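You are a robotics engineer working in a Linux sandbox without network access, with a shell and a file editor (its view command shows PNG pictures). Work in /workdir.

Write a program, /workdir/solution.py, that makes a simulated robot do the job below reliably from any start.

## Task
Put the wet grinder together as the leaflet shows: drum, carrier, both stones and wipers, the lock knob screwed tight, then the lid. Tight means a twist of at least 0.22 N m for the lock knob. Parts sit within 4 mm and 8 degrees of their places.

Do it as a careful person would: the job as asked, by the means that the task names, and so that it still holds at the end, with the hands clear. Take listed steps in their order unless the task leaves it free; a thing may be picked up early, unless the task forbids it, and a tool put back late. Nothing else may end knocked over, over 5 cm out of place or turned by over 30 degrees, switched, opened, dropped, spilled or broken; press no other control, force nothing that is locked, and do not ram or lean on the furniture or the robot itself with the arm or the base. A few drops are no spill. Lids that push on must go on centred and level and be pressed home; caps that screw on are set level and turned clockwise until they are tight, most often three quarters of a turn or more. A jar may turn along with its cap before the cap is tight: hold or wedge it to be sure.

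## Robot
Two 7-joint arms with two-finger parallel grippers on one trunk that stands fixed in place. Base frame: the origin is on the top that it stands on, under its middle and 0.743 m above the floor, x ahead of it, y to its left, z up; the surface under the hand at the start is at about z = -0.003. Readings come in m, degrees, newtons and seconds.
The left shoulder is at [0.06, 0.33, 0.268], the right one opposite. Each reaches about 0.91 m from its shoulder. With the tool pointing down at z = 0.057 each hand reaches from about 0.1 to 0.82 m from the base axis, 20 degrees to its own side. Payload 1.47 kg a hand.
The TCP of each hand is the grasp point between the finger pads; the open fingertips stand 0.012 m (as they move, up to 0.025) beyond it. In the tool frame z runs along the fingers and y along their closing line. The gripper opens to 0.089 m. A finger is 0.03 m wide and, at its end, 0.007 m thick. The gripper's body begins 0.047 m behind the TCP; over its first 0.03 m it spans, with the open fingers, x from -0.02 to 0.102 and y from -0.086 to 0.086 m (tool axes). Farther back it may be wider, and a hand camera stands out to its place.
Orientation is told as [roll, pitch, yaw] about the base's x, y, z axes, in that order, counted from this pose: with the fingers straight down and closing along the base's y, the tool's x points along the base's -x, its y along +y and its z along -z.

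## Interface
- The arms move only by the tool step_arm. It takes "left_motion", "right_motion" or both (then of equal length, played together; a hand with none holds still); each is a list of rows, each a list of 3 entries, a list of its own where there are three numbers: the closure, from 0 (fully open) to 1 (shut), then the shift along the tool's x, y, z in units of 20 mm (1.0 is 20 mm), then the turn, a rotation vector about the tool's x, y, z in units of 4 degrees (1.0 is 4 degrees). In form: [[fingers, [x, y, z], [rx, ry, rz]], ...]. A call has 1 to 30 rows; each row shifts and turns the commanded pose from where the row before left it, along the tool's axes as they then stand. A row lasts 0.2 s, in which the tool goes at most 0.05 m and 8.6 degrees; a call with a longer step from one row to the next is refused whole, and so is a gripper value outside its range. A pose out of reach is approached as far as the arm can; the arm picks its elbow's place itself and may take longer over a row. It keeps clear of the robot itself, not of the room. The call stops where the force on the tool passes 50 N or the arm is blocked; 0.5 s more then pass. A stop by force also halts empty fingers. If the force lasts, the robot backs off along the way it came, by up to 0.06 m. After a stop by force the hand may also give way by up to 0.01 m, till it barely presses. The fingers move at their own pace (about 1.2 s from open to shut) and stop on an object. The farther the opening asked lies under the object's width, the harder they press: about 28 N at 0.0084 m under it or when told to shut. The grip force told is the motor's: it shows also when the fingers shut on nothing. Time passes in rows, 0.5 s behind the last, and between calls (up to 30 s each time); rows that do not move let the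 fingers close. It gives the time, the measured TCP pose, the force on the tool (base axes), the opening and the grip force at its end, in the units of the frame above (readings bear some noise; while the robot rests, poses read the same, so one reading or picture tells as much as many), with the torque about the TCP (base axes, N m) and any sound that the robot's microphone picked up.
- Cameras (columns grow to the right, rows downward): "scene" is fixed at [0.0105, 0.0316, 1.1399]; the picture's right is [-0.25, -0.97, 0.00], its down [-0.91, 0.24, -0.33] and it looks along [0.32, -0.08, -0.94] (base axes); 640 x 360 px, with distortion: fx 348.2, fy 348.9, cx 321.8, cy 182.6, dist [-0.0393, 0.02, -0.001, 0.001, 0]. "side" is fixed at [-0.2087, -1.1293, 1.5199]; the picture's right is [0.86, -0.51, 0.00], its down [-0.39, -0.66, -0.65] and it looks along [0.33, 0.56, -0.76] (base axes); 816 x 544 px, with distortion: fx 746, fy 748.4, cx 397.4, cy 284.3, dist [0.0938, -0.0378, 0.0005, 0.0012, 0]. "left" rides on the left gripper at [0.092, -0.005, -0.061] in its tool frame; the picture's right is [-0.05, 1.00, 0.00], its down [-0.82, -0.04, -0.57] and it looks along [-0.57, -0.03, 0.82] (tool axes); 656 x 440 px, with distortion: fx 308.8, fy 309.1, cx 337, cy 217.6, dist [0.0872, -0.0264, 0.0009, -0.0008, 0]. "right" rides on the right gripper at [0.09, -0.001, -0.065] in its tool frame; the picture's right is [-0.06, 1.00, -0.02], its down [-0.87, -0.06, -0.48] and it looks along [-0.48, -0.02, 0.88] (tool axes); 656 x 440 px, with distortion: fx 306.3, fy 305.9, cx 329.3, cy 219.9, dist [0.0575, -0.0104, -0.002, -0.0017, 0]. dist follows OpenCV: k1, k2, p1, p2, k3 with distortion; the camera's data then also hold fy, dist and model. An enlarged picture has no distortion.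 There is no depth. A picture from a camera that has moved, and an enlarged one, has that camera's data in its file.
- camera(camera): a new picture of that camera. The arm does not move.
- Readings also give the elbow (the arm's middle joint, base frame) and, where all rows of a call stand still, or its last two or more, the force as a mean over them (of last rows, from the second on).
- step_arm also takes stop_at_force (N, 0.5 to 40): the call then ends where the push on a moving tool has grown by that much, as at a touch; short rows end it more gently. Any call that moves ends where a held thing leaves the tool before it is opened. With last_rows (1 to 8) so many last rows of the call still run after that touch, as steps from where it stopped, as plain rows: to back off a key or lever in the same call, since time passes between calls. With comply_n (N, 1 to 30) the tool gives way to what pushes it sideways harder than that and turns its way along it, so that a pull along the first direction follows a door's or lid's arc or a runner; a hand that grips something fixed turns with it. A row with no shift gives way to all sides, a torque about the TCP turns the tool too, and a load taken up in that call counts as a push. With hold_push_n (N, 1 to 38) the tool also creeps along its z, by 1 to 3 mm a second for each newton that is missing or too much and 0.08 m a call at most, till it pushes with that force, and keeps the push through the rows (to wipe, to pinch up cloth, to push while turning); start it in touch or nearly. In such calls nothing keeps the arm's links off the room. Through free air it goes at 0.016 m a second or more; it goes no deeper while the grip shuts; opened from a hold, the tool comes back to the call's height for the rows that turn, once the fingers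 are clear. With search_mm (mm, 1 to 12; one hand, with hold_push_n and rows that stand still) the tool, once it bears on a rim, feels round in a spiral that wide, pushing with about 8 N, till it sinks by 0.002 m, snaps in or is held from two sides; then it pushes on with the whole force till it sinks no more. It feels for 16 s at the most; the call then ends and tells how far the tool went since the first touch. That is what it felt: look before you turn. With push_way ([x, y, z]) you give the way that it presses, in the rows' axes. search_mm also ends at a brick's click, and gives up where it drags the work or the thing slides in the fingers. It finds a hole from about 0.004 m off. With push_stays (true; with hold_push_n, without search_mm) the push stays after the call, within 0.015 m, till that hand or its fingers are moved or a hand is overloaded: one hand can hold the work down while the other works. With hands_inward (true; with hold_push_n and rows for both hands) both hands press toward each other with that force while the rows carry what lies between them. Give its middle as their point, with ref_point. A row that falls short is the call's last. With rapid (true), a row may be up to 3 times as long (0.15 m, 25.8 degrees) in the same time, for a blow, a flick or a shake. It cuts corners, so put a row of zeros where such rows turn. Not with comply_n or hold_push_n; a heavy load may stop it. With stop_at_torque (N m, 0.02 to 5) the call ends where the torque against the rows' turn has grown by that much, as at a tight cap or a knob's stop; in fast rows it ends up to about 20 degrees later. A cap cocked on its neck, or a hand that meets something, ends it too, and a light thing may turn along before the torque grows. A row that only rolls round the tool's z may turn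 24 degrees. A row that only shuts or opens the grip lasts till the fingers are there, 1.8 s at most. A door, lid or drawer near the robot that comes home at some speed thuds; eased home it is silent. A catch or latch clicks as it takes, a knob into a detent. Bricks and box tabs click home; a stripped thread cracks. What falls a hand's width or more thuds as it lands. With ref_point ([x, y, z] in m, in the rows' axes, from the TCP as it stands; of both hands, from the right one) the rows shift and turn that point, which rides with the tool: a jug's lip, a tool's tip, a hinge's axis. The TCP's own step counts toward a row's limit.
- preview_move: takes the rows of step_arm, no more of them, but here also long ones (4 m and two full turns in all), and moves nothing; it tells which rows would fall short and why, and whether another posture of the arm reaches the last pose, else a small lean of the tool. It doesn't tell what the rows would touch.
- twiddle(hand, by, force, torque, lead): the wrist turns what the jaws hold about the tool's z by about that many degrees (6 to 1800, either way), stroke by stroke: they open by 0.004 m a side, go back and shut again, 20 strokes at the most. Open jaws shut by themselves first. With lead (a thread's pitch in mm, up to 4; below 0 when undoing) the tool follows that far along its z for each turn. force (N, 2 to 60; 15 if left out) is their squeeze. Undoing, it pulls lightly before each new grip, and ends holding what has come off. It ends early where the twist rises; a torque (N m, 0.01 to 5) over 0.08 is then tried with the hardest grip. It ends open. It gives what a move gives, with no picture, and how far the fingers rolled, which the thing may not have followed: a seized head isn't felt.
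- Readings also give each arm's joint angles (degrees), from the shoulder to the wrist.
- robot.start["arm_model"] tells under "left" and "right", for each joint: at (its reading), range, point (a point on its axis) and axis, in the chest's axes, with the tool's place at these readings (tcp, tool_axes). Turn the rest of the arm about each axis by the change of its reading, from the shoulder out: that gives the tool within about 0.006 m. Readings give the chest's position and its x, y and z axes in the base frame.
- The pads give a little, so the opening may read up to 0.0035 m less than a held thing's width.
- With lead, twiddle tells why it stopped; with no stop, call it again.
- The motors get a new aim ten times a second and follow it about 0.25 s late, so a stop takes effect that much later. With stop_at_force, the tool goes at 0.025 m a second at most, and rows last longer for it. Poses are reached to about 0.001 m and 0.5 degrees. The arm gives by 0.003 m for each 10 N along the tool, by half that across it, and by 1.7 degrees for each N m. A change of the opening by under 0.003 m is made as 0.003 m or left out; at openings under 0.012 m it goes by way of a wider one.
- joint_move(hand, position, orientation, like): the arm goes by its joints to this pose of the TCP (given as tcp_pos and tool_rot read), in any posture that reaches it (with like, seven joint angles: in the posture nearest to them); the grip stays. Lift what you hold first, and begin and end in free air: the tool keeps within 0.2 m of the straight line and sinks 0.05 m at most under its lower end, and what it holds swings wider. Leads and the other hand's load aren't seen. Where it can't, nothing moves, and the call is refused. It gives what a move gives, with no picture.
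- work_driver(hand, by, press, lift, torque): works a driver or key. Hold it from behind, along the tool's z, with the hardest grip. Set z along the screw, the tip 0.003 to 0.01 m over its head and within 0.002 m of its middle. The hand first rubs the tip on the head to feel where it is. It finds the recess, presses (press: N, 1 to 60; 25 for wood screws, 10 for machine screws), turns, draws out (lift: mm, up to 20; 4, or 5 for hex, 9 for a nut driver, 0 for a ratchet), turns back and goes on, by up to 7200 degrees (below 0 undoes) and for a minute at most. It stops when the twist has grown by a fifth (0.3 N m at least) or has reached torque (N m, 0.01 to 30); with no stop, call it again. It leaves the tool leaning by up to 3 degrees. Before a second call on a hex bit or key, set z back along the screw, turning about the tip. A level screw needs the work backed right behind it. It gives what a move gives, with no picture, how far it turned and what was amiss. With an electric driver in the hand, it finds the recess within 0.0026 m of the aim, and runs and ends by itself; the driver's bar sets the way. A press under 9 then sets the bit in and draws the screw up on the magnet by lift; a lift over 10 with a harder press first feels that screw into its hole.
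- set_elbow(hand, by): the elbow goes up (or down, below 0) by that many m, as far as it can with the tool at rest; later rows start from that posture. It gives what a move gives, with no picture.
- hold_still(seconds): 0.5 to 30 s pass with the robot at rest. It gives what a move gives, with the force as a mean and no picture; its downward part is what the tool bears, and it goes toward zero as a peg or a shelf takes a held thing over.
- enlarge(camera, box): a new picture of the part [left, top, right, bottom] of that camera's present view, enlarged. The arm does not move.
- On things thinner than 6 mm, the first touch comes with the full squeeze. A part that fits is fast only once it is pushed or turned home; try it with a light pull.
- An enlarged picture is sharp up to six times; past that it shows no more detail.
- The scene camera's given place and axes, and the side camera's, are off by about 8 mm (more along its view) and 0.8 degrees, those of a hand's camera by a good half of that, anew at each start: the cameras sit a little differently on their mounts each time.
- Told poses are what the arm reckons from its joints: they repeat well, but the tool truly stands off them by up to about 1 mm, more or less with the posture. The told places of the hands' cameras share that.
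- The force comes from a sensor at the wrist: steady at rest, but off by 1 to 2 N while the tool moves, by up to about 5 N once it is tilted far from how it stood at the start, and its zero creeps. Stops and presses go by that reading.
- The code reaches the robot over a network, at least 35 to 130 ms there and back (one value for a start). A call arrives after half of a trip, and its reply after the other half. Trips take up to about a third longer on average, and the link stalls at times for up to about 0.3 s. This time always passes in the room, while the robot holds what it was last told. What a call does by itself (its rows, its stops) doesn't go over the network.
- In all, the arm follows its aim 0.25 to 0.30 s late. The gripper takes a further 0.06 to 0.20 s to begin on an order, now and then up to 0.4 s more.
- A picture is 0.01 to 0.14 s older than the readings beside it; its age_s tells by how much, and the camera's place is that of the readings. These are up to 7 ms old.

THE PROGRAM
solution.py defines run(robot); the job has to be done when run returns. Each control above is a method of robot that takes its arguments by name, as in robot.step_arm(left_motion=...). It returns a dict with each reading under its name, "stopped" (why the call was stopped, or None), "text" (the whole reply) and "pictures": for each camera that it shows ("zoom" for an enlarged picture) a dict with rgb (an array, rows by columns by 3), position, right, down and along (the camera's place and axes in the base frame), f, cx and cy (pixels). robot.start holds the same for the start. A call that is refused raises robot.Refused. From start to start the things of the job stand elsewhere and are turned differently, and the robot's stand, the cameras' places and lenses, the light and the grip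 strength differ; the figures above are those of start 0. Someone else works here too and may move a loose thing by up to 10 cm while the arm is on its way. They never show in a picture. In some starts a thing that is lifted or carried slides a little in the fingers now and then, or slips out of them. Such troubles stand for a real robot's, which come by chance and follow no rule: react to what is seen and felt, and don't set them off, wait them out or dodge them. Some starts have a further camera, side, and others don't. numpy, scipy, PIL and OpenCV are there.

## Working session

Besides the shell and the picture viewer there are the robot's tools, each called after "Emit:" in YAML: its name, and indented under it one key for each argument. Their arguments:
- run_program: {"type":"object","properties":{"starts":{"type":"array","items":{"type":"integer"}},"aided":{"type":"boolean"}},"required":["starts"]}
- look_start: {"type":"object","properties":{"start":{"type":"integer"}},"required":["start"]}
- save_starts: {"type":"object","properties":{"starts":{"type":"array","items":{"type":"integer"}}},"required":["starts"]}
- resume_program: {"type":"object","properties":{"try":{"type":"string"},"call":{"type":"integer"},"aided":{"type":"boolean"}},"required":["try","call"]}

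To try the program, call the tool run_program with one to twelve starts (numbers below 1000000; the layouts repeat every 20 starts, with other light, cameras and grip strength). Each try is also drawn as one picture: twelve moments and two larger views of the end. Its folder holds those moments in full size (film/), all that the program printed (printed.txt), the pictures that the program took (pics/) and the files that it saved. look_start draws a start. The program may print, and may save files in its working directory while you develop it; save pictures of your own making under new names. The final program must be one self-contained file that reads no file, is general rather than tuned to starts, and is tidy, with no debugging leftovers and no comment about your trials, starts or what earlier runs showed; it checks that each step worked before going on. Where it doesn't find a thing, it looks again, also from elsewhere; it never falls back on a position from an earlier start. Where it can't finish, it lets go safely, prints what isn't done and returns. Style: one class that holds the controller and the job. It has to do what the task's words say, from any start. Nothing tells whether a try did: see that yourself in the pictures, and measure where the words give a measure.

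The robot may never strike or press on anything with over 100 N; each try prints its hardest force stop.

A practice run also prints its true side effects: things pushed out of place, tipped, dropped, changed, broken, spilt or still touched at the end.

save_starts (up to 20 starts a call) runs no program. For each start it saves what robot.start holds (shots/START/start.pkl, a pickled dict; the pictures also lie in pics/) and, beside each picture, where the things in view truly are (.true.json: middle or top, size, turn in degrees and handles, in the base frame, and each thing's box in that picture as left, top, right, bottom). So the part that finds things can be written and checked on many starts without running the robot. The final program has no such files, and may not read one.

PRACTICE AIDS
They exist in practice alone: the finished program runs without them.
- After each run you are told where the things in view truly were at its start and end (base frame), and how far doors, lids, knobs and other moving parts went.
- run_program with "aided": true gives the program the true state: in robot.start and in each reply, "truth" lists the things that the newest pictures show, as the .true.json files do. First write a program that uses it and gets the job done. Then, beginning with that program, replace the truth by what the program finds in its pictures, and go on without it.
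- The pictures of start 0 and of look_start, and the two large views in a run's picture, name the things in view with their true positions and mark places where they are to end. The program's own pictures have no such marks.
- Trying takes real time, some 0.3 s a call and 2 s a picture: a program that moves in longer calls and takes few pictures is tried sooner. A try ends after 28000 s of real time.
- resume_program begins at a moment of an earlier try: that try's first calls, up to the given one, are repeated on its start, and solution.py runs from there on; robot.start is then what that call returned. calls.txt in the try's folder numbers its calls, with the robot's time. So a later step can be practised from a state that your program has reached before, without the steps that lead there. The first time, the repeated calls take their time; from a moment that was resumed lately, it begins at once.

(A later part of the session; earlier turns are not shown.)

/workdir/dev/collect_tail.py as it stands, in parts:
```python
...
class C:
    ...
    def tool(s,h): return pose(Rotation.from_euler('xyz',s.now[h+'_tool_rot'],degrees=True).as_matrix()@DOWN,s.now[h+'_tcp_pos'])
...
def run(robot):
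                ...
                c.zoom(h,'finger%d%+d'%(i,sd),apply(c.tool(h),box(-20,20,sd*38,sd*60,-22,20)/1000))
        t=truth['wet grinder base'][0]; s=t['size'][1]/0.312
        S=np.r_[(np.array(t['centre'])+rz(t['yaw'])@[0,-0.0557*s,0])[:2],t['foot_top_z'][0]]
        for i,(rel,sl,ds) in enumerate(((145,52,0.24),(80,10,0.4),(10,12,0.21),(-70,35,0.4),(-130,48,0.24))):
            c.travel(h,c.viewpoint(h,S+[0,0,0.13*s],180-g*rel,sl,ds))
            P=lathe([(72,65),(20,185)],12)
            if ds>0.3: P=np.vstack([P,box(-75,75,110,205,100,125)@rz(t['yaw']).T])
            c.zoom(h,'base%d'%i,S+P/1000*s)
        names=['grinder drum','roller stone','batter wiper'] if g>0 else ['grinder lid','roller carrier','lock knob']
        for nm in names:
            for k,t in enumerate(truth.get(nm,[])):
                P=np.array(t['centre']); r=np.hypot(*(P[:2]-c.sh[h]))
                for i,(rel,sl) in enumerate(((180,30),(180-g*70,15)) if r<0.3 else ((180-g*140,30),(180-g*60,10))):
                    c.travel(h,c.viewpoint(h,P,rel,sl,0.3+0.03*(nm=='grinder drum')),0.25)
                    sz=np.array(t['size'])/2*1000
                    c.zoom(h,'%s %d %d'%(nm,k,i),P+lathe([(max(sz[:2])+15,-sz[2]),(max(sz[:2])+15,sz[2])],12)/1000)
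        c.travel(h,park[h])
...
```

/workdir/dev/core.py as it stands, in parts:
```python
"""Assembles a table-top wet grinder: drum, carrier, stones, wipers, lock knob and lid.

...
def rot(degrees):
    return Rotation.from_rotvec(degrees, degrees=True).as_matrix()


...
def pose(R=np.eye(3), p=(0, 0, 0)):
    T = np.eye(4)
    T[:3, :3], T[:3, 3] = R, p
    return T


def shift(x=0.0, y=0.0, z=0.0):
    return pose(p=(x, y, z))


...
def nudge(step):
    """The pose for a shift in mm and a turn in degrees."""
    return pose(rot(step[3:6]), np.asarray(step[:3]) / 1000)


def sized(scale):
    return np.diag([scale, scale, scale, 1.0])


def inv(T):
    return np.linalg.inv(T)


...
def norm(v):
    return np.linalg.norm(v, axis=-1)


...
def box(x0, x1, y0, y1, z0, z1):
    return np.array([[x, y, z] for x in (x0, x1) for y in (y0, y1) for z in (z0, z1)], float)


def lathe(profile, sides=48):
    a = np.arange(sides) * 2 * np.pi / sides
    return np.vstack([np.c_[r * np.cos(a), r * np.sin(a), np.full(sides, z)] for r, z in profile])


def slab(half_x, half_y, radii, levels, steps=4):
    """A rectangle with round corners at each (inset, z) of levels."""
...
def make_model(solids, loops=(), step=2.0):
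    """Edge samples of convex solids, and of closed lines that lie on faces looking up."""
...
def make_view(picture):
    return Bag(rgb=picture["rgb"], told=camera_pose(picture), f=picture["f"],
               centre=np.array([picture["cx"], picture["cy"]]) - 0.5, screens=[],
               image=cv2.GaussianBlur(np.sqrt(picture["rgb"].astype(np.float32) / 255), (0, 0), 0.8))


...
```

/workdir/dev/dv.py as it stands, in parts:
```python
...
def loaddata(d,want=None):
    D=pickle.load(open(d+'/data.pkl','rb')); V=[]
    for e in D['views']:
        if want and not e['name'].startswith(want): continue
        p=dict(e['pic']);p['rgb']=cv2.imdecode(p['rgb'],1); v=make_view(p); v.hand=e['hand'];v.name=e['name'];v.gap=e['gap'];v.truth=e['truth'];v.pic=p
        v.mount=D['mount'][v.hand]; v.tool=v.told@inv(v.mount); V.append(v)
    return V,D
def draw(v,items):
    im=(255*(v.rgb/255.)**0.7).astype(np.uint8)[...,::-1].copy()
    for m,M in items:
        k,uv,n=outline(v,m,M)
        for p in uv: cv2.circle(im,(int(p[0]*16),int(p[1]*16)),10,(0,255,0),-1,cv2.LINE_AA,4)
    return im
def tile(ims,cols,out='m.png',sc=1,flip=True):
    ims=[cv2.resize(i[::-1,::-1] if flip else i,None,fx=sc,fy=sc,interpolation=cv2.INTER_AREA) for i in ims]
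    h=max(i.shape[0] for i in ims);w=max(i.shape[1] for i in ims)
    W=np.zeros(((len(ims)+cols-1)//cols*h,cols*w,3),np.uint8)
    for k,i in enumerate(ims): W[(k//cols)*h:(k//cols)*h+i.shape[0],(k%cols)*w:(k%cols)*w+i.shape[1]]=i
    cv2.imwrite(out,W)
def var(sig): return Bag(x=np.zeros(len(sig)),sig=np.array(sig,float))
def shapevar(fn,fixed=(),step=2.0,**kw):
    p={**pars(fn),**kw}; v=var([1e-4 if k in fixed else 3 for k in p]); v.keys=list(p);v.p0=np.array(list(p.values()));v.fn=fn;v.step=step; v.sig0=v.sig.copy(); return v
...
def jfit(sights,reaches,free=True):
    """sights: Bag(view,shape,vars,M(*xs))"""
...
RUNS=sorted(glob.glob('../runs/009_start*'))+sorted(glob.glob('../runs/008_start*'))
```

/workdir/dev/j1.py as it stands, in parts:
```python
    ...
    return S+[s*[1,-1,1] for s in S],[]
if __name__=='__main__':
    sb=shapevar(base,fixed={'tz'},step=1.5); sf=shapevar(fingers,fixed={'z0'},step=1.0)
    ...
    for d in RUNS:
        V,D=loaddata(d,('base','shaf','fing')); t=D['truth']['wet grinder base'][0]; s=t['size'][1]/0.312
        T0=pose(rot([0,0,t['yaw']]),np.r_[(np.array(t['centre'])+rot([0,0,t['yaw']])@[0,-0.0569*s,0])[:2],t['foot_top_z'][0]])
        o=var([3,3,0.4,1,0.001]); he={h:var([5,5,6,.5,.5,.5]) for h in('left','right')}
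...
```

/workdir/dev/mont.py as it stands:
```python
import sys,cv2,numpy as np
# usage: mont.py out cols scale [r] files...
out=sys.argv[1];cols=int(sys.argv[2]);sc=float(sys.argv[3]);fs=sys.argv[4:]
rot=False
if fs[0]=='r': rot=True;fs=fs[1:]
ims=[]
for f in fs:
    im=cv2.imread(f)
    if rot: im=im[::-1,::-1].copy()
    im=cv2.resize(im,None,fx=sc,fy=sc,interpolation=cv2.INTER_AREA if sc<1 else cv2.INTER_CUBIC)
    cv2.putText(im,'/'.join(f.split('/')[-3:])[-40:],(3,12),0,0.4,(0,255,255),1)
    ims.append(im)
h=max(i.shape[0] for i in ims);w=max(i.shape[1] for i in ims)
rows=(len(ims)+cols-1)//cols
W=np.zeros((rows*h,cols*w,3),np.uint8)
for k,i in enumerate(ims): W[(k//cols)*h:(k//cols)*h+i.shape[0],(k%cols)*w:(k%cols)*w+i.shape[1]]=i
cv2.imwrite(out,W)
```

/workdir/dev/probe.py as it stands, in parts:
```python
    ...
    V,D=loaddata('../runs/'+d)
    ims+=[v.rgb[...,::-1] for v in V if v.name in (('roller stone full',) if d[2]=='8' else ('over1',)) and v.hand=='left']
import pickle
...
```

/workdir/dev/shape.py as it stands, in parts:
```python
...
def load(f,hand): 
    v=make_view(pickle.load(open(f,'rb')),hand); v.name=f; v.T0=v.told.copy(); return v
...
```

View /workdir/dev/m.png

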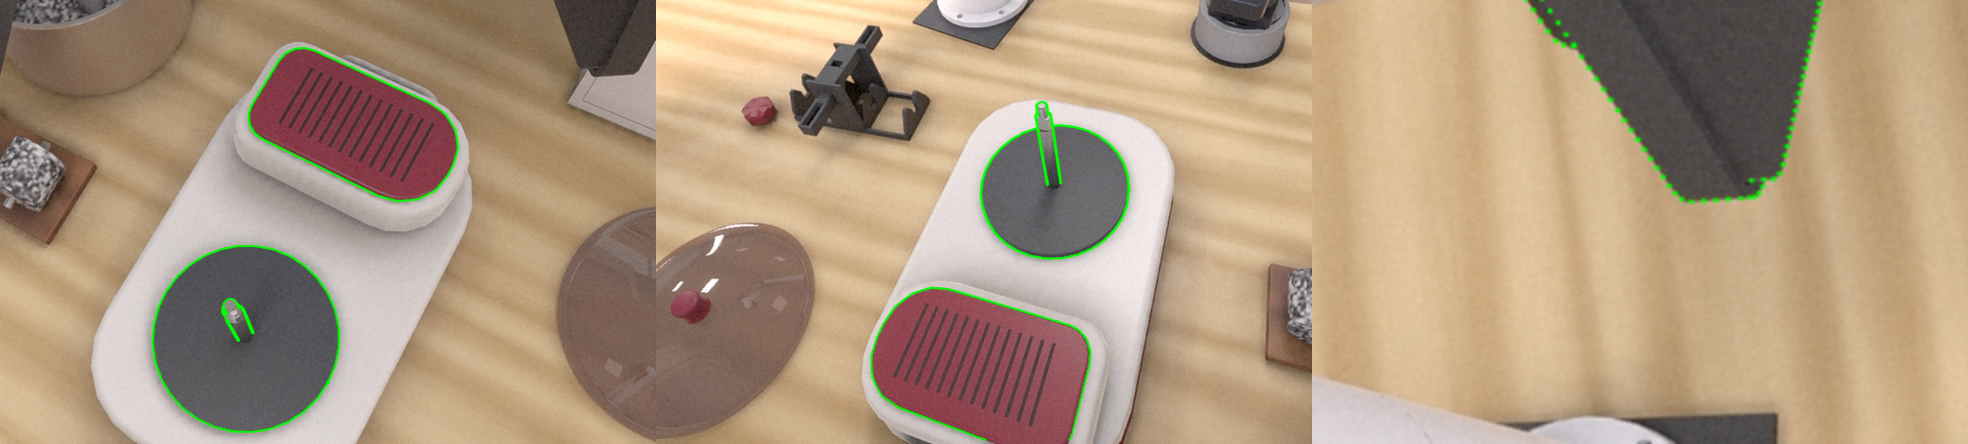

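```bash
cd /workdir/dev; python mont.py m.png 3 0.8 r ../runs/004_start0/kz[012].png ../runs/004_start0/lzz[012].png ../runs/004_start0/lz[012].png
```

```text
(no output)
```

View /workdir/dev/m.png

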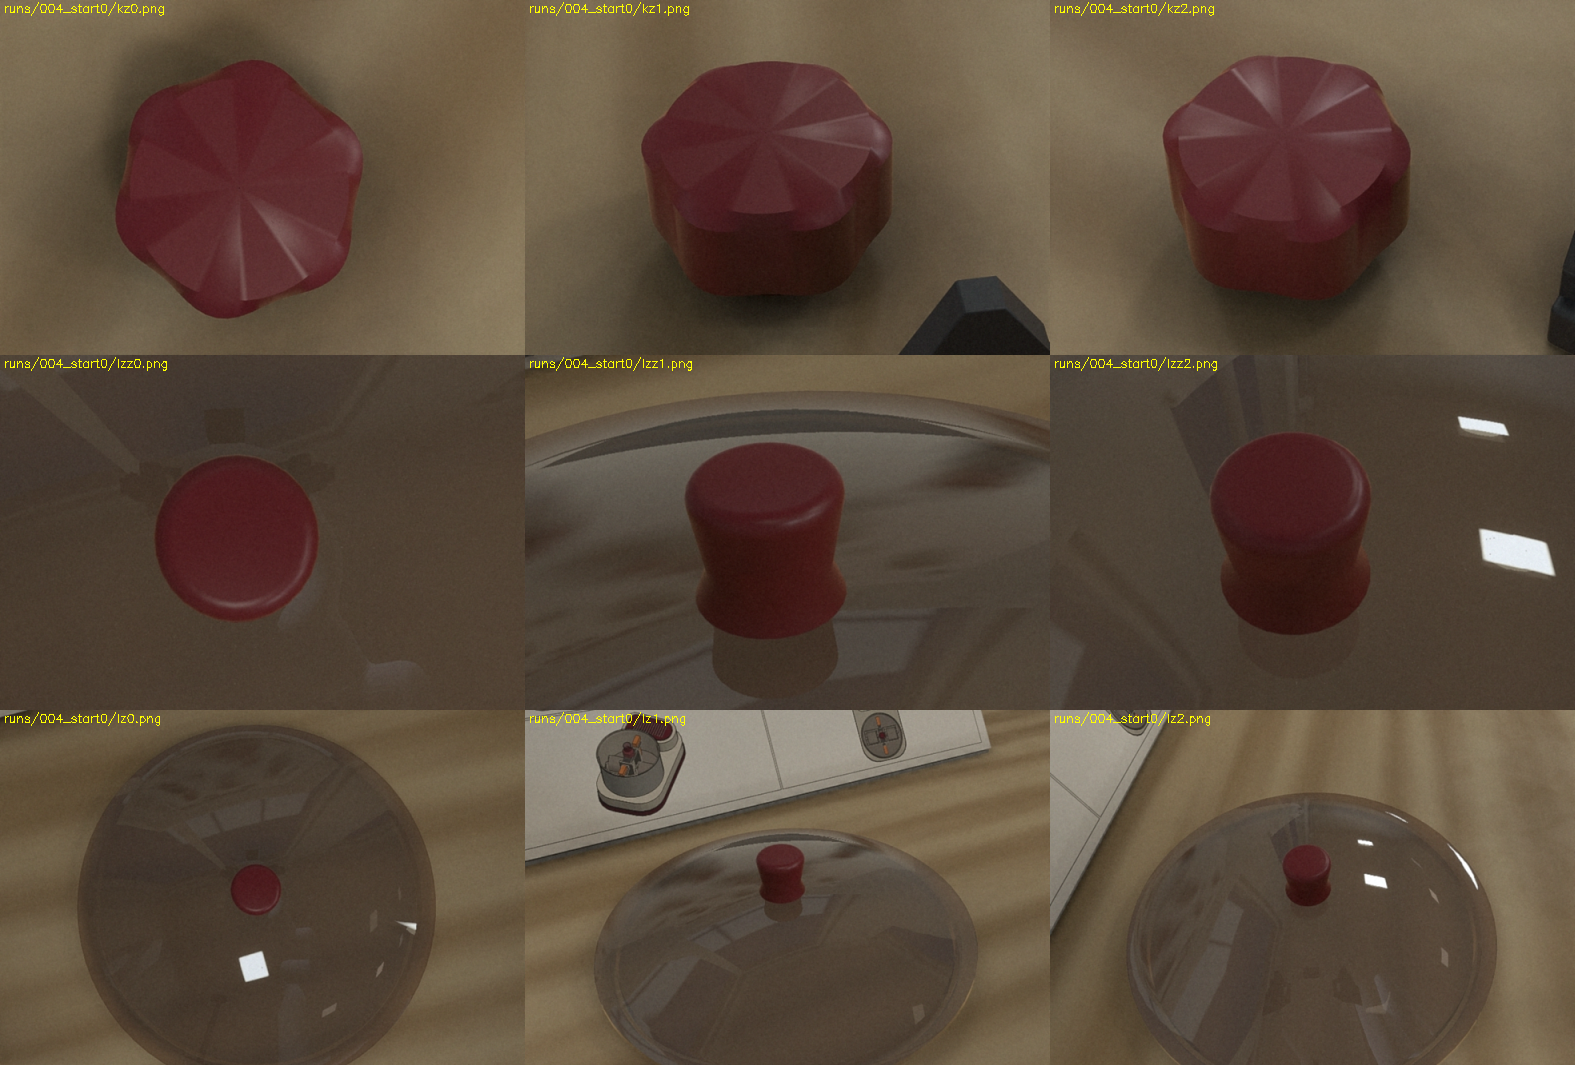

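```bash
cd /workdir/dev; cat > j2.py <<'EOF'
from dv import *
def prism_x(o,x0,x1): return np.array([[x,y,z] for x in (x0,x1) for y,z in o],float)
def carrier(H=79.64,pw=20,py0=26.06,py1=29.33,bw=11.96,bz=67.66,hx=5.89,hy=4.17,rx=72.57,rh=7.73,ox0=68.29,ox1=72.73,ix0=15.64,ix1=20.19,
            nb=26.51,nbz=13.73,nt0=10.15,nt1=14.73,nh=35.6,nw=4.46,nz1=26.51,nz0=13.37,aw=6.44,az0=53.29,az1=66.49,ky0=41.97,ky1=74.26,kw=7.42,kz0=52.66,kz1=67.03,sw=4.64,sy0=43.34,sy1=72.9):
    S=[box(-bw,bw,-py0,py0,bz,H)];L=[np.array([[-hx,-hy,H],[hx,-hy,H],[hx,hy,H],[-hx,hy,H]])]
    for g in (1,-1):
        f=np.array([g,g,1]);f2=np.array([g,-g,1])
        S+=[box(-pw,pw,py0,py1,0,H)*f,box(-rx,rx,py0,py1,0,rh)*f,box(-aw,aw,py1,ky0,az0,az1)*f,box(-kw,kw,ky0,ky1,kz0,kz1)*f]
        L+=[np.array([[-sw,sy0,kz1],[sw,sy0,kz1],[sw,sy1,kz1],[-sw,sy1,kz1]])*f]
        for x0,x1 in ((ox0,ox1),(ix0,ix1)):
            h=prism_x([(nw,0),(nb,0),(nb,nbz),(nt1,nh),(nt0,nh),(nw,nz1)],x0,x1)
            S+=[h*f,h*f2,box(x0,x1,-nw,nw,0,nz0)*f]
    return S,L
def stone(r=23.06,h=20.55,c=1.5,ar=3.62,ah=30.33):
    return [s[:,[2,0,1]] for s in (lathe([(r-c,-h),(r,-h+c),(r,h-c),(r-c,h)],32),lathe([(ar,-ah),(ar,ah)],16))],[]
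def wiper(a=6.5,b=16.7,hz=17,r=2.1,c=1.3,t=1.8,w=11.92,L=70):
    return [slab(a,b,r,[(c,-hz),(0,c-hz),(0,-c),(c,0)],2),box(-t,t,-w,w,-L,-hz+1)],[]
def drum(R=89.3,H=106,lt=2,Ri=86.3,Rw=86.25,z0=6,Rb=80,r=10.45,ri=6.26,z=78.2):
    return [lathe([(r,30),(r,z)],24)],[lathe([(Ri,H)],64),lathe([(R,H)],64),lathe([(ri,z)],24)]
def knob(ro=17,rl=7,z0=0,z1=19.5,rt=14.3,H=22):
    a=np.radians(np.arange(6)*60)[:,None]; b=a+np.radians([-30,-15,0,15,30])
    o=np.c_[((ro-rl)*np.cos(a)+rl*np.cos(b)).ravel(),((ro-rl)*np.sin(a)+rl*np.sin(b)).ravel()]
    return [np.vstack([np.c_[o,np.full(30,z0)],np.c_[o,np.full(30,z1)],lathe([(rt,H)],24)])],[]
def lid(R=90.5,z0=7,z1=9,rf=11,zf=24,rw=8.8,zw=30,rt=11,zt=44,c=1.7,H=46):
    return [lathe([(R,z0),(R,z1)],64),lathe([(rf,zf),(rw,zw)],24),lathe([(rw,zw),(rt,zt),(rt-c,H)],24)],[]
if __name__=='__main__':
  cal=pickle.load(open('cal.pkl','rb')); ims=[]
  for name,fn,fixed,zrel in (('roller carrier',carrier,{'bz','nbz'},0),('roller stone',stone,{},.5),('batter wiper',wiper,{'L'},1),('grinder drum',drum,{},0),('lock knob',knob,{},0),('grinder lid',lid,{'z1'},0)):
    if sys.argv[1:] and fn.__name__ not in sys.argv[1:]: continue
    sv=shapevar(fn,fixed,step=1.5); S=[];O=[]
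    for d in RUNS:
        V,D=loaddata(d,name); he,TB,s=cal[d]
        for k,t in enumerate(D['truth'].get(name,[])):
            vs=[v for v in V if v.name.startswith('%s %d'%(name,k))]
            if not vs or any(min(np.linalg.norm(np.subtract(u['centre'],t['centre'])) for u in v.truth if u['name']==name)>0.003 for v in vs if any(u['name']==name for u in v.truth)) or (zrel==0 and abs(t['foot_top_z'][0]-TB[2,3])>0.003) or t['tilt']>4: print('skip',d,name,k); continue
            z=TB[2,3] if zrel==0 else t['centre'][2] if zrel==.5 else t['foot_top_z'][1]
            T0=pose(rot([0,0,t['yaw']]),[*t['centre'][:2],z]); o=var([1,1,.1 if zrel==0 else .4,1e-3,2 if zrel==.5 else 1e-3,1,.004]); o.t=t;o.h=(z-TB[2,3])/s*1000;o.s=s; O.append(o)
            for v in vs: S.append(Bag(view=v,shape=sv,vars=[o,var([.25]*3+[.03]*3)],M=lambda o,dv,v=v,T0=T0,s=s,h=he[v.hand]:inv(v.tool@nudge(dv)@v.mount@nudge(h))@T0@nudge(o)@sized(s*(1+o[6]))))
    jfit(S,[2,1.5],False); jfit(S,[3,2,2,1.5,1.5,1,1,.7,.7,.5,.5] if fn in (lid,knob) else [1.5,1,1,.7,.7,.5,.5])
    X=np.array([o.x for o in O])*[1,1,1,1,1,1,100]; print(' mean',X.mean(0),'std',X.std(0),'res',np.median([s.res for s in S]).round(3),'h',np.mean([o.h+o.x[2] for o in O]).round(2),np.std([o.h+o.x[2] for o in O]).round(2))
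    ims.append(draw(S[2].view,[(sv.m,S[2].now)]))
  tile(ims,3)
EOF
time python j2.py | sed 's/array//g; s/  */ /g'
```

```text
carrier H=79.70, pw=19.96, py0=26.02, py1=29.49, bw=12.00, bz=67.66, hx=6.05, hy=4.20, rx=72.94, rh=7.54, ox0=68.66, ox1=73.14, ix0=15.77, ix1=20.32, nb=26.58, nbz=13.73, nt0=10.37, nt1=14.73, nh=35.57, nw=4.55, nz1=26.48, nz0=13.16, aw=6.41, az0=53.11, az1=66.55, ky0=42.17, ky1=74.58, kw=7.38, kz0=52.52, kz1=67.20, sw=4.65, sy0=43.62, sy1=73.34
 mean [ 0.39 -0.28 0.01 -0. -0. -0.09 -0.21] std [0.5 0.39 0.01 0. 0. 0.24 0.07] res 0.069 h 0.01 0.01
stone r=23.08, h=20.88, c=0.82, ar=3.61, ah=30.35
 mean [-0.08 0.04 -0.04 0. -0.29 0.06 -0. ] std [0.4 0.43 0.16 0. 0.81 0.29 0.25] res 0.132 h 33.99 0.37
wiper a=6.44, b=16.64, hz=17.19, r=1.62, c=1.62, t=1.81, w=12.00, L=70.00
 mean [ 0.12 -0.06 0.03 -0. -0. -0.03 -0.02] std [0.6 0.49 0.16 0. 0. 0.27 0.2 ] res 0.052 h 94.11 0.36
drum R=89.23, H=106.31, lt=2.00, Ri=86.28, Rw=86.25, z0=6.00, Rb=80.00, r=11.00, ri=6.44, z=78.17
 mean [ 0.18 -0.09 -0. 0. -0. -0.18 -0.01] std [0.53 0.46 0.01 0. 0. 0.18 0.15] res 0.058 h -0.0 0.01
knob ro=17.54, rl=5.80, z0=6.86, z1=20.05, rt=14.55, H=21.93
 mean [ 0.11 -0.3 0. 0. 0. -0.02 -0. ] std [0.51 0.43 0.01 0. 0. 0.23 0.08] res 0.095 h 0.0 0.01
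lid R=90.64, z0=8.58, z1=9.00, rf=11.04, zf=26.23, rw=8.34, zw=30.08, rt=11.35, zt=43.30, c=0.62, H=44.67
 mean [ 0.31 -0.18 0. -0. -0. -0.06 0. ] std [0.64 0.42 0.01 0. 0. 0.18 0.1 ] res 0.166 h 0.0 0.01
real	0m7.988s
user	0m10.036s
sys	0m0.200s
```

View /workdir/dev/m.png

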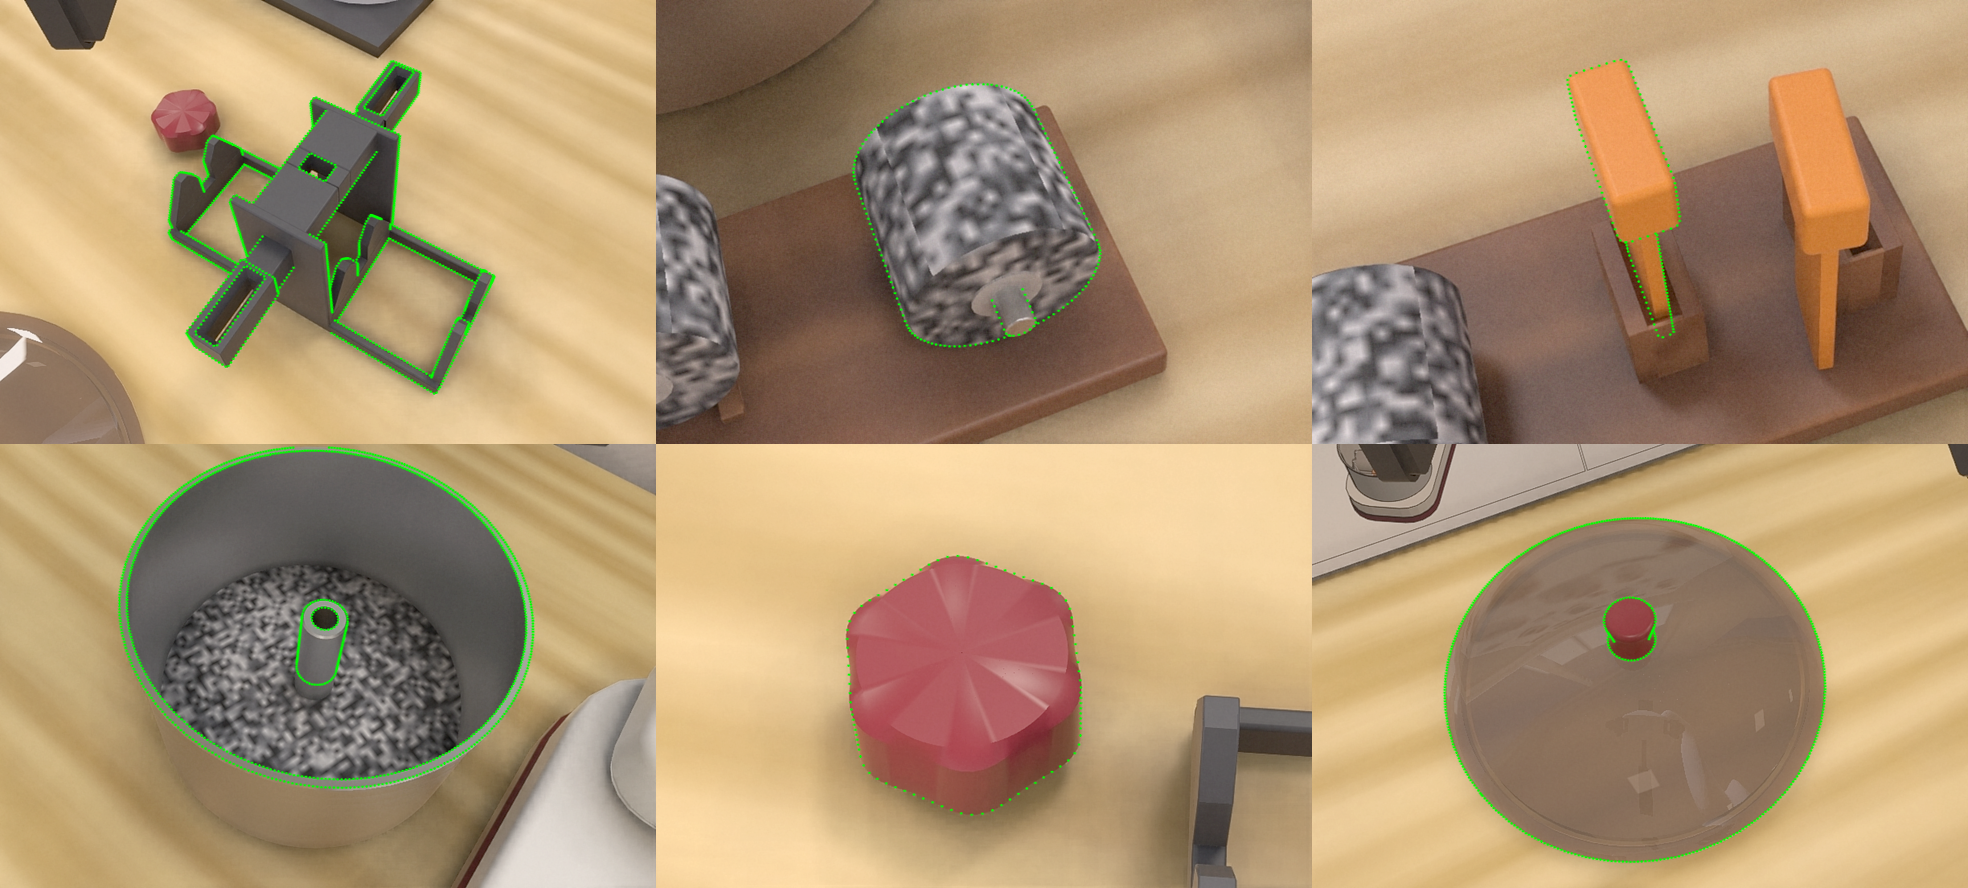

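```bash
cd /workdir/dev
cat > lay.py <<'EOF'
from dv import *
import json
def truth(n):
    out={}
    for f in glob.glob('../shots/%d/pics/*.true.json'%n):
        for t in json.load(open(f))['things']:
            L=out.setdefault(t['name'],[])
            if not any(norm(np.subtract(t['centre'],u['centre']))<0.005 for u in L): L.append(t)
    return out
if __name__=='__main__':
  sh=np.array([[.06,.33],[.06,-.33]])
  for n in range(20):
    T=truth(n); t=T['wet grinder base'][0]; s=t['size'][1]/.312; S=(np.array(t['centre'])+rot([0,0,t['yaw']])@[0,-0.0569*s,0])[:2]
    f=lambda p:'%2d/%2d'%tuple(np.round(norm(sh-p[:2])*100))
    print(n,'s%.2f'%s,'yaw%4d'%t['yaw'],'shaft',f(S),*[k.split()[-1][:4]+' '+' '.join(f(np.array(u['centre'])) for u in T.get(k,[])) for k in ('grinder drum','roller stone','batter wiper','roller carrier','lock knob','grinder lid')])
EOF
python lay.py; python -c "
import pickle,numpy as np
S=pickle.load(open('../shots/0/start.pkl','rb'));print(S['arm_model']['left']);print(S.keys())"
```

```text
0 s1.00 yaw -80 shaft 48/36 drum 41/69 ston 26/60 31/53 wipe 22/69 22/65 carr 72/23 knob 84/31 lid 80/47
1 s1.09 yaw -91 shaft 40/52 drum 43/78 ston 15/66 18/57 wipe 18/78 16/73 carr 58/25 knob 68/20 lid 73/43
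2 s1.05 yaw -74 shaft 41/40 drum 41/73 ston 21/65 25/58 wipe 19/77 19/71 carr 61/22 knob 75/20 lid 82/45
3 s1.08 yaw -98 shaft 38/52 drum 47/83 ston 29/79 26/70 wipe 34/89 33/86 carr 50/23 knob 64/16 lid 73/39
4 s1.11 yaw-113 shaft 36/51 drum 49/77 ston 32/76 27/67 wipe 41/89 37/85 carr 50/23 knob 64/16 lid 67/35
5 s1.04 yaw -65 shaft 45/48 drum 33/76 ston 17/60 23/52 wipe 12/71 13/67 carr 62/28 knob 75/35 lid 70/48
6 s1.02 yaw -99 shaft 42/46 drum 47/72 ston 25/65 27/57 wipe 27/77 25/72 carr 58/23 knob 68/13 lid 83/32
7 s1.12 yaw -92 shaft 65/31 drum 48/50 ston 32/39 41/31 wipe 21/48 24/45 carr 88/37 knob 105/47 lid 102/56
8 s1.10 yaw -72 shaft 68/39 drum 51/58 ston 33/39 42/32 wipe 20/50 24/45 carr 93/38 knob 106/52 lid 102/57
9 s1.13 yaw-115 shaft 35/48 drum 49/78 ston 26/74 27/66 wipe 29/87 26/82 carr 53/23 knob 67/15 lid 70/34
10 s1.03 yaw-114 shaft 55/34 drum 44/64 ston 21/49 28/41 wipe 14/61 16/57 carr 78/24 knob 94/32 lid 85/42
11 s1.08 yaw -90 shaft 44/46 drum 48/77 ston 33/70 35/62 wipe 35/80 33/76 carr 58/24 knob 67/13 lid 78/37
12 s1.16 yaw -80 shaft 53/30 drum 37/59 ston 25/42 34/33 wipe 11/56 17/49 carr 79/22 knob 94/36 lid 90/43
13 s1.11 yaw -98 shaft 58/30 drum 46/56 ston 31/44 40/37 wipe 17/55 24/49 carr 84/33 knob 96/35 lid 97/53
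14 s1.01 yaw -79 shaft 38/49 drum 42/82 ston 24/73 26/66 wipe 25/83 24/78 carr 55/26 knob 77/36 lid 66/45
15 s1.03 yaw-123 shaft 50/46 drum 51/77 ston 31/67 34/60 wipe 31/80 30/75 carr 65/24 knob 75/20 lid 85/41
16 s1.02 yaw -87 shaft 43/48 drum 50/79 ston 20/69 24/62 wipe 17/78 15/74 carr 58/28 knob 73/25 lid 72/43
17 s1.11 yaw-114 shaft 41/57 drum 51/84 ston 32/82 28/73 wipe 40/94 38/91 carr 47/25 knob 57/12 lid 65/38
18 s1.11 yaw-105 shaft 31/50 drum 46/77 ston 26/79 23/70 wipe 34/92 31/88 carr 49/26 knob 54/13 lid 68/33
19 s1.00 yaw -88 shaft 64/31 drum 52/50 ston 42/26 49/18 wipe 33/38 36/33 carr 83/20 knob 94/31 lid 100/44
{'at': [41.43, -17.75, 5.03, 109.63, 1.48, 88.1, -133.9], 'range': [[-175.0, 175.0], [-116.0, 118.0], [-175.0, 175.0], [-3.0, 181.0], [-175.0, 175.0], [-95.0, 178.0], [-175.0, 175.0]], 'point': [[0.06, 0.33, 0.0], [0.06, 0.33, 0.0], [-0.007, 0.3891, 0.2791], [0.0273, 0.3527, 0.295], [0.2647, 0.1024, 0.3608], [0.2647, 0.1024, 0.3608], [0.3174, 0.0477, 0.2637]], 'axis': [[0.0, 0.0, -1.0], [0.6617, 0.7498, 0.0], [0.2285, -0.2017, -0.9524], [0.7217, 0.6916, 0.0267], [-0.6921, 0.721, 0.034], [0.7214, 0.6925, 0.0009], [0.0, -0.0013, 1.0]], 'slides': [False, False, False, False, False, False, False], 'tcp': [0.3174, 0.0479, 0.1139], 'tool_axes': [[-1.0, 0.0012, 0.0], [0.0012, 1.0, 0.0013], [0.0, 0.0013, -1.0]]}
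dict_keys(['stopped', 'text', 'time', 'left_tcp_pos', 'left_tool_rot', 'left_contact_force', 'left_moment', 'left_finger_gap', 'left_gripper_force', 'left_joint angles', 'left_elbow', 'right_tcp_pos', 'right_tool_rot', 'right_contact_force', 'right_moment', 'right_finger_gap', 'right_gripper_force', 'right_joint angles', 'right_elbow', 'chest position', 'chest axes', 'pictures', 'arm_model'])
```

```bash
cd /workdir/dev; cat > j3.py <<'EOF'
from dv import *
from lay import truth
cal=pickle.load(open('cal.pkl','rb'))
for n in range(20):
    T=truth(n); t=T['wet grinder leaflet'][0]; c=np.array(t['centre']); R=rot([0,0,t['yaw']]); a=[(c+R@[g*t['size'][0]/2,-t['size'][1]/2,0])[:2] for g in (1,-1)]
    l=np.array(T['grinder lid'][0]['centre']); print(n,np.round(a[0],2),np.round(a[1],2),'lid gap %.2f'%(-(R.T@(l-c))[1]-t['size'][1]/2),end=' | ' if n%2==0 else '\n')
def drum(Rf=84,zf=10,r=11,z=78.17,R=89.23,H=106.31): return [lathe([(r,zf+2),(r,z)],24)],[lathe([(Rf,zf)],64),lathe([(R,H)],64)]
sv=shapevar(drum,{'R','H','z'});S=[]
wall=make_model([np.vstack([lathe([(87,0),(87,106),(88,0),(88,106)],24)[[k,(k+1)%24][j]+24*i] for i in range(4) for j in range(2)]) for k in range(24)])
for d in RUNS:
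    V,D=loaddata(d,'grinder drum'); he,TB,s=cal[d]; t=D['truth']['grinder drum'][0]; T0=shift(*t['centre'][:2],TB[2,3]); o=var([1,1,.1,1e-3,1e-3,1e-3])
    for v in V:
        S.append(Bag(view=v,shape=sv,vars=[o,var([.25]*3+[.03]*3)],M=lambda o,dv,v=v,T0=T0,s=s,h=he[v.hand]:inv(v.tool@nudge(dv)@v.mount@nudge(h))@T0@nudge(o)@sized(s)))
        v.screens=[(wall,inv(S[-1].M(np.zeros(6),np.zeros(6))))]
jfit(S,[4,3,3,2,2,1.5,1,1])
ims=[draw(S[0].view,[(sv.m,S[0].now)])]
pole=make_model([lathe([(52,0),(52,60)],16),box(-110,78,-28,28,60,110)],step=6)
for d,i in ((RUNS[0],3),(RUNS[2],3)):
  V,D=loaddata(d,'base3'); he,TB,s=cal[d]
  for v in V: ims.append(draw(v,[(pole,inv(v.told@nudge(he[v.hand])))]))
S0=pickle.load(open('../shots/0/start.pkl','rb')); v=make_view(S0['pictures']['side']); im=draw(v,[(pole,inv(v.told))]); ims.append(cv2.resize(im[200:422,60:388],None,fx=2,fy=2)[::-1,::-1])
tile([ims[0],ims[1],ims[4],ims[-1]],2)
EOF
python j3.py
```

```text
Traceback (most recent call last):
  File "/workdir/dev/j3.py", line 5, in <module>
    T=truth(n); t=T['wet grinder leaflet'][0]; c=np.array(t['centre']); R=rot([0,0,t['yaw']]); a=[(c+R@[g*t['size'][0]/2,-t['size'][1]/2,0])[:2] for g in (1,-1)]
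                  ~^^^^^^^^^^^^^^^^^^^^^^^
KeyError: 'wet grinder leaflet'
```

View /workdir/dev/m.png

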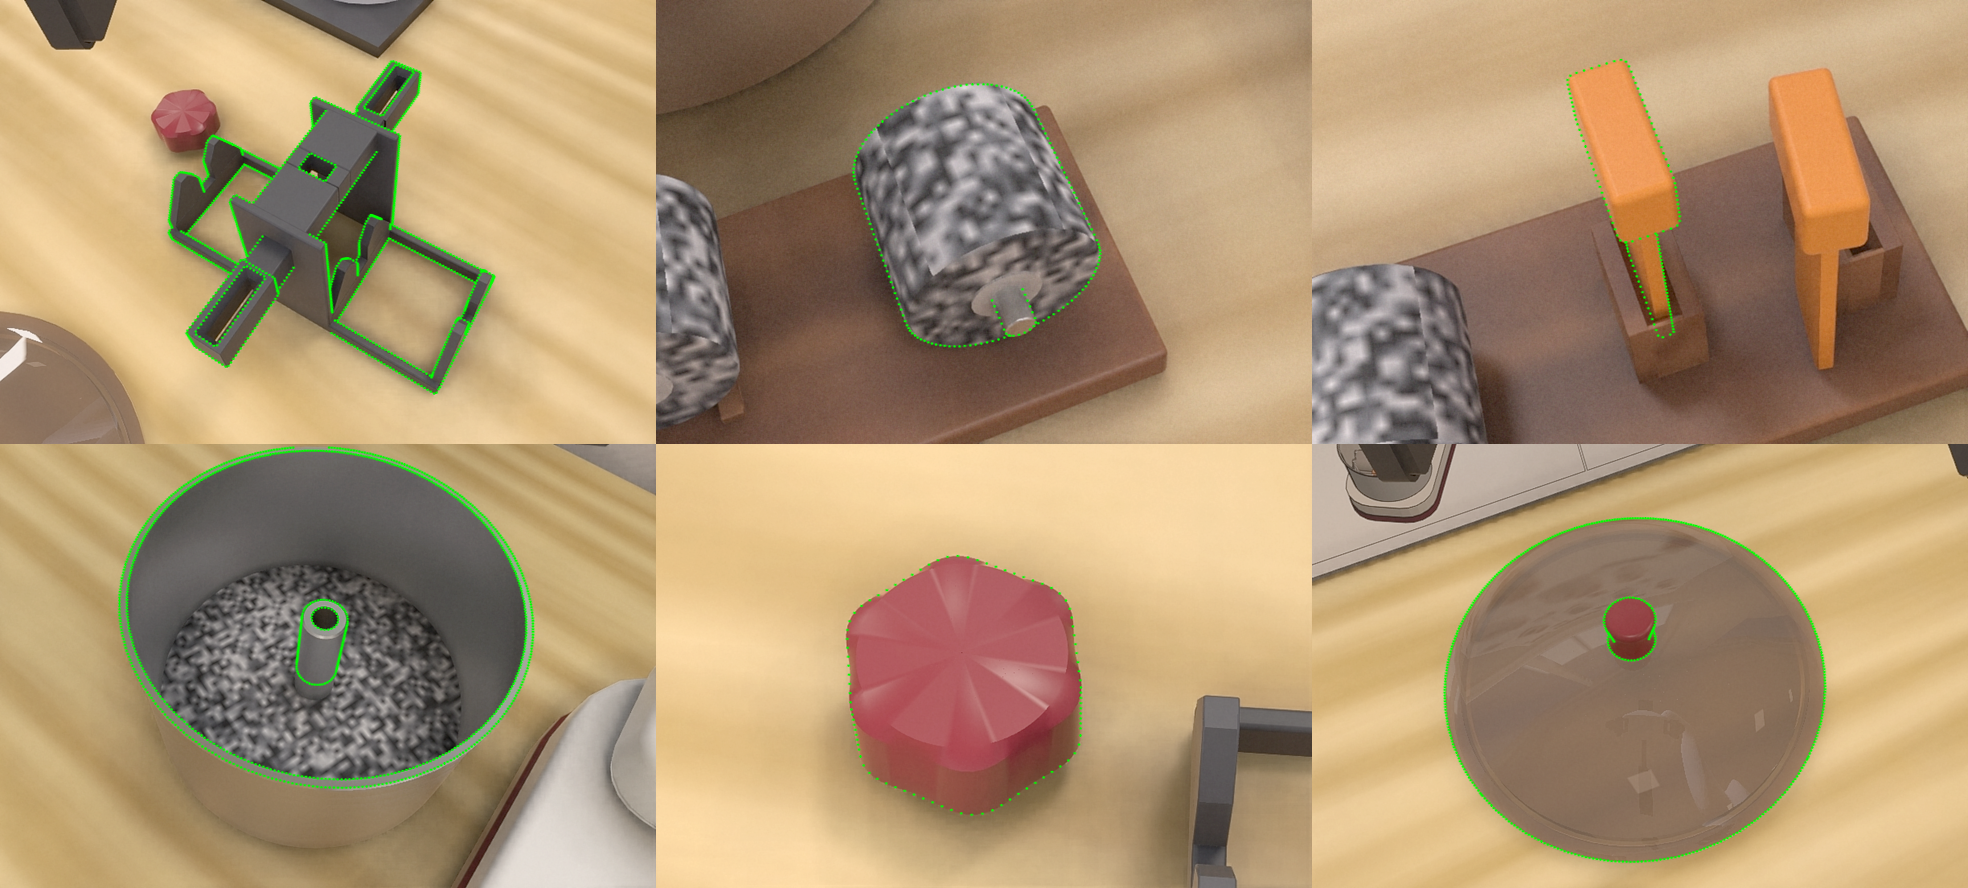

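```bash
cd /workdir/dev; sed -i "s/^for n in range(20):/for n,d in enumerate(RUNS):/; s/T=truth(n); t=T\['wet grinder leaflet'\]\[0\]/T=pickle.load(open(d+'\/data.pkl','rb'))['truth']; t=T['wet grinder leaflet'][0]/" j3.py; python j3.py
```

```text
0 [ 0.71 -0.54] [ 0.63 -0.15] lid gap 0.13 | Traceback (most recent call last):
  File "/workdir/dev/j3.py", line 5, in <module>
    T=pickle.load(open(d+'/data.pkl','rb'))['truth']; t=T['wet grinder leaflet'][0]; c=np.array(t['centre']); R=rot([0,0,t['yaw']]); a=[(c+R@[g*t['size'][0]/2,-t['size'][1]/2,0])[:2] for g in (1,-1)]
                                                        ~^^^^^^^^^^^^^^^^^^^^^^^
KeyError: 'wet grinder leaflet'
```

View /workdir/dev/m.png

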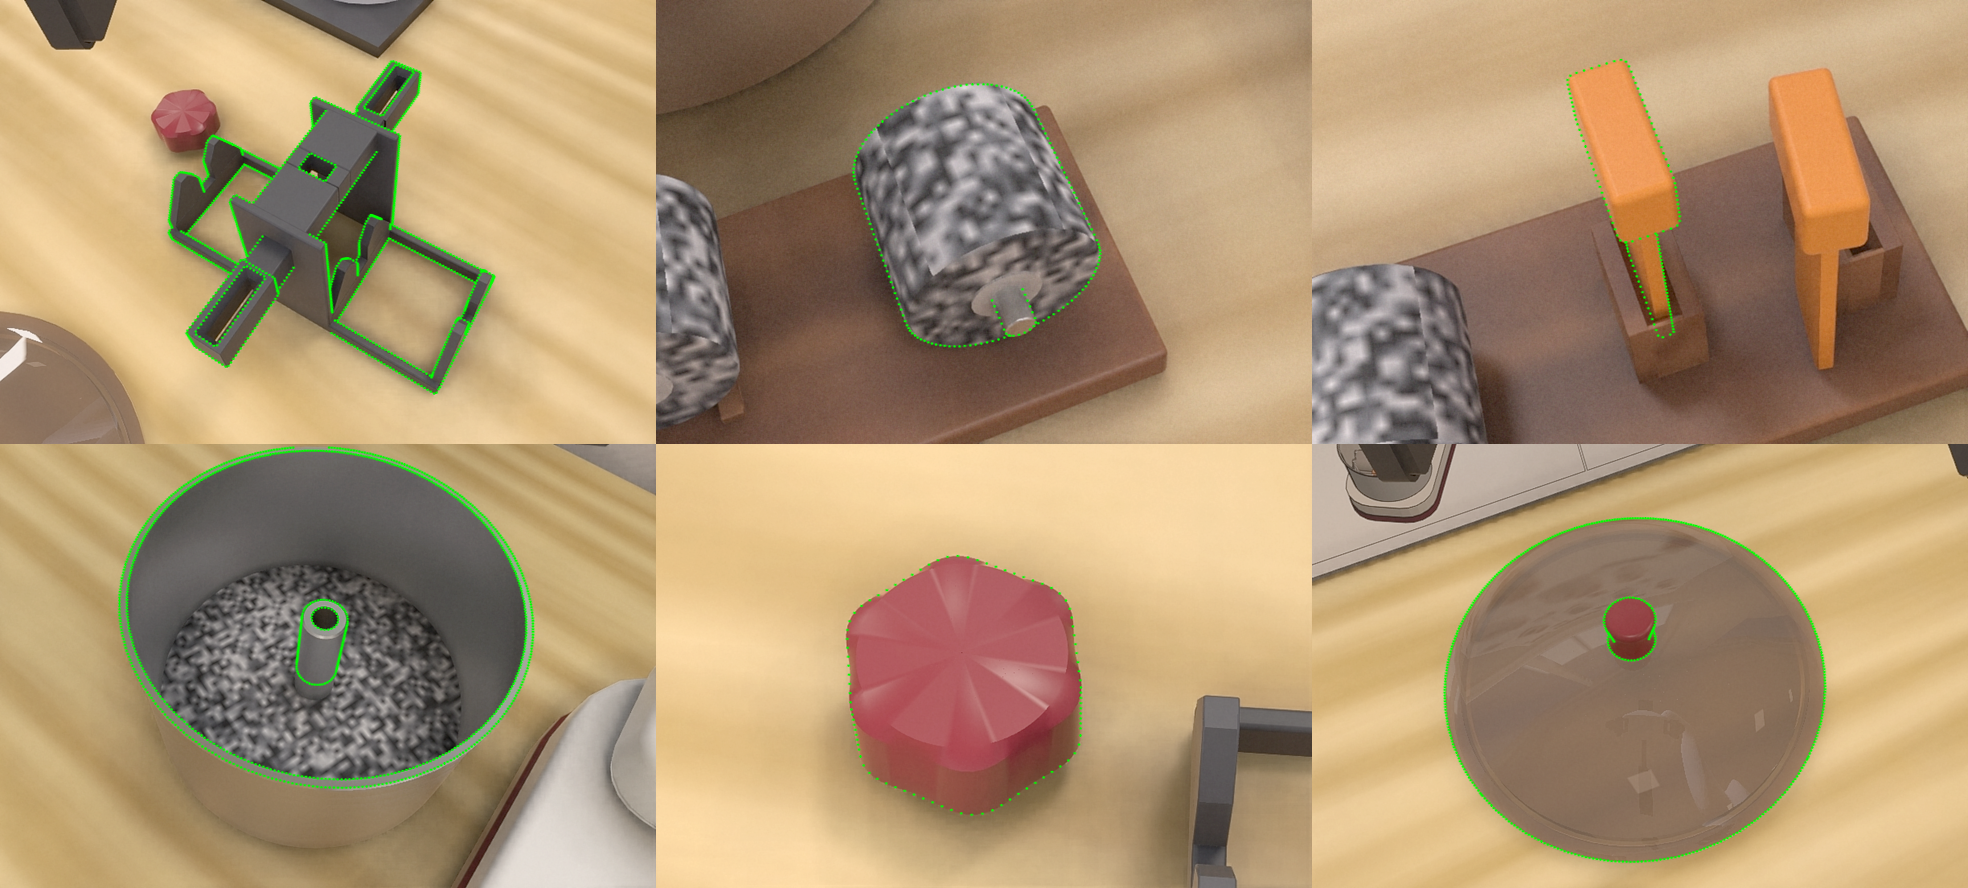

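```bash
cd /workdir/dev; sed -i "s/\['truth'\]; t=T\['wet grinder leaflet'\]\[0\]/['truth']\n    if 'wet grinder leaflet' not in T: continue\n    t=T['wet grinder leaflet'][0]/" j3.py; python j3.py
```

```text
0 [ 0.71 -0.54] [ 0.63 -0.15] lid gap 0.13 | 2 [ 0.54 -0.48] [ 0.6  -0.05] lid gap 0.12 | 5 [ 0.49 -0.66] [ 0.6  -0.25] lid gap 0.18
6 [ 0.46 -0.59] [ 0.58 -0.17] lid gap 0.14 | 8 [ 0.63 -0.66] [ 0.58 -0.24] lid gap 0.15 | 10 [ 0.77 -0.77] [ 0.67 -0.37] lid gap 0.13 | 11 [ 0.63 -0.66] [ 0.58 -0.24] lid gap 0.15
drum Rf=85.47, zf=10.63, r=11.07, z=78.17, R=89.23, H=106.31
```

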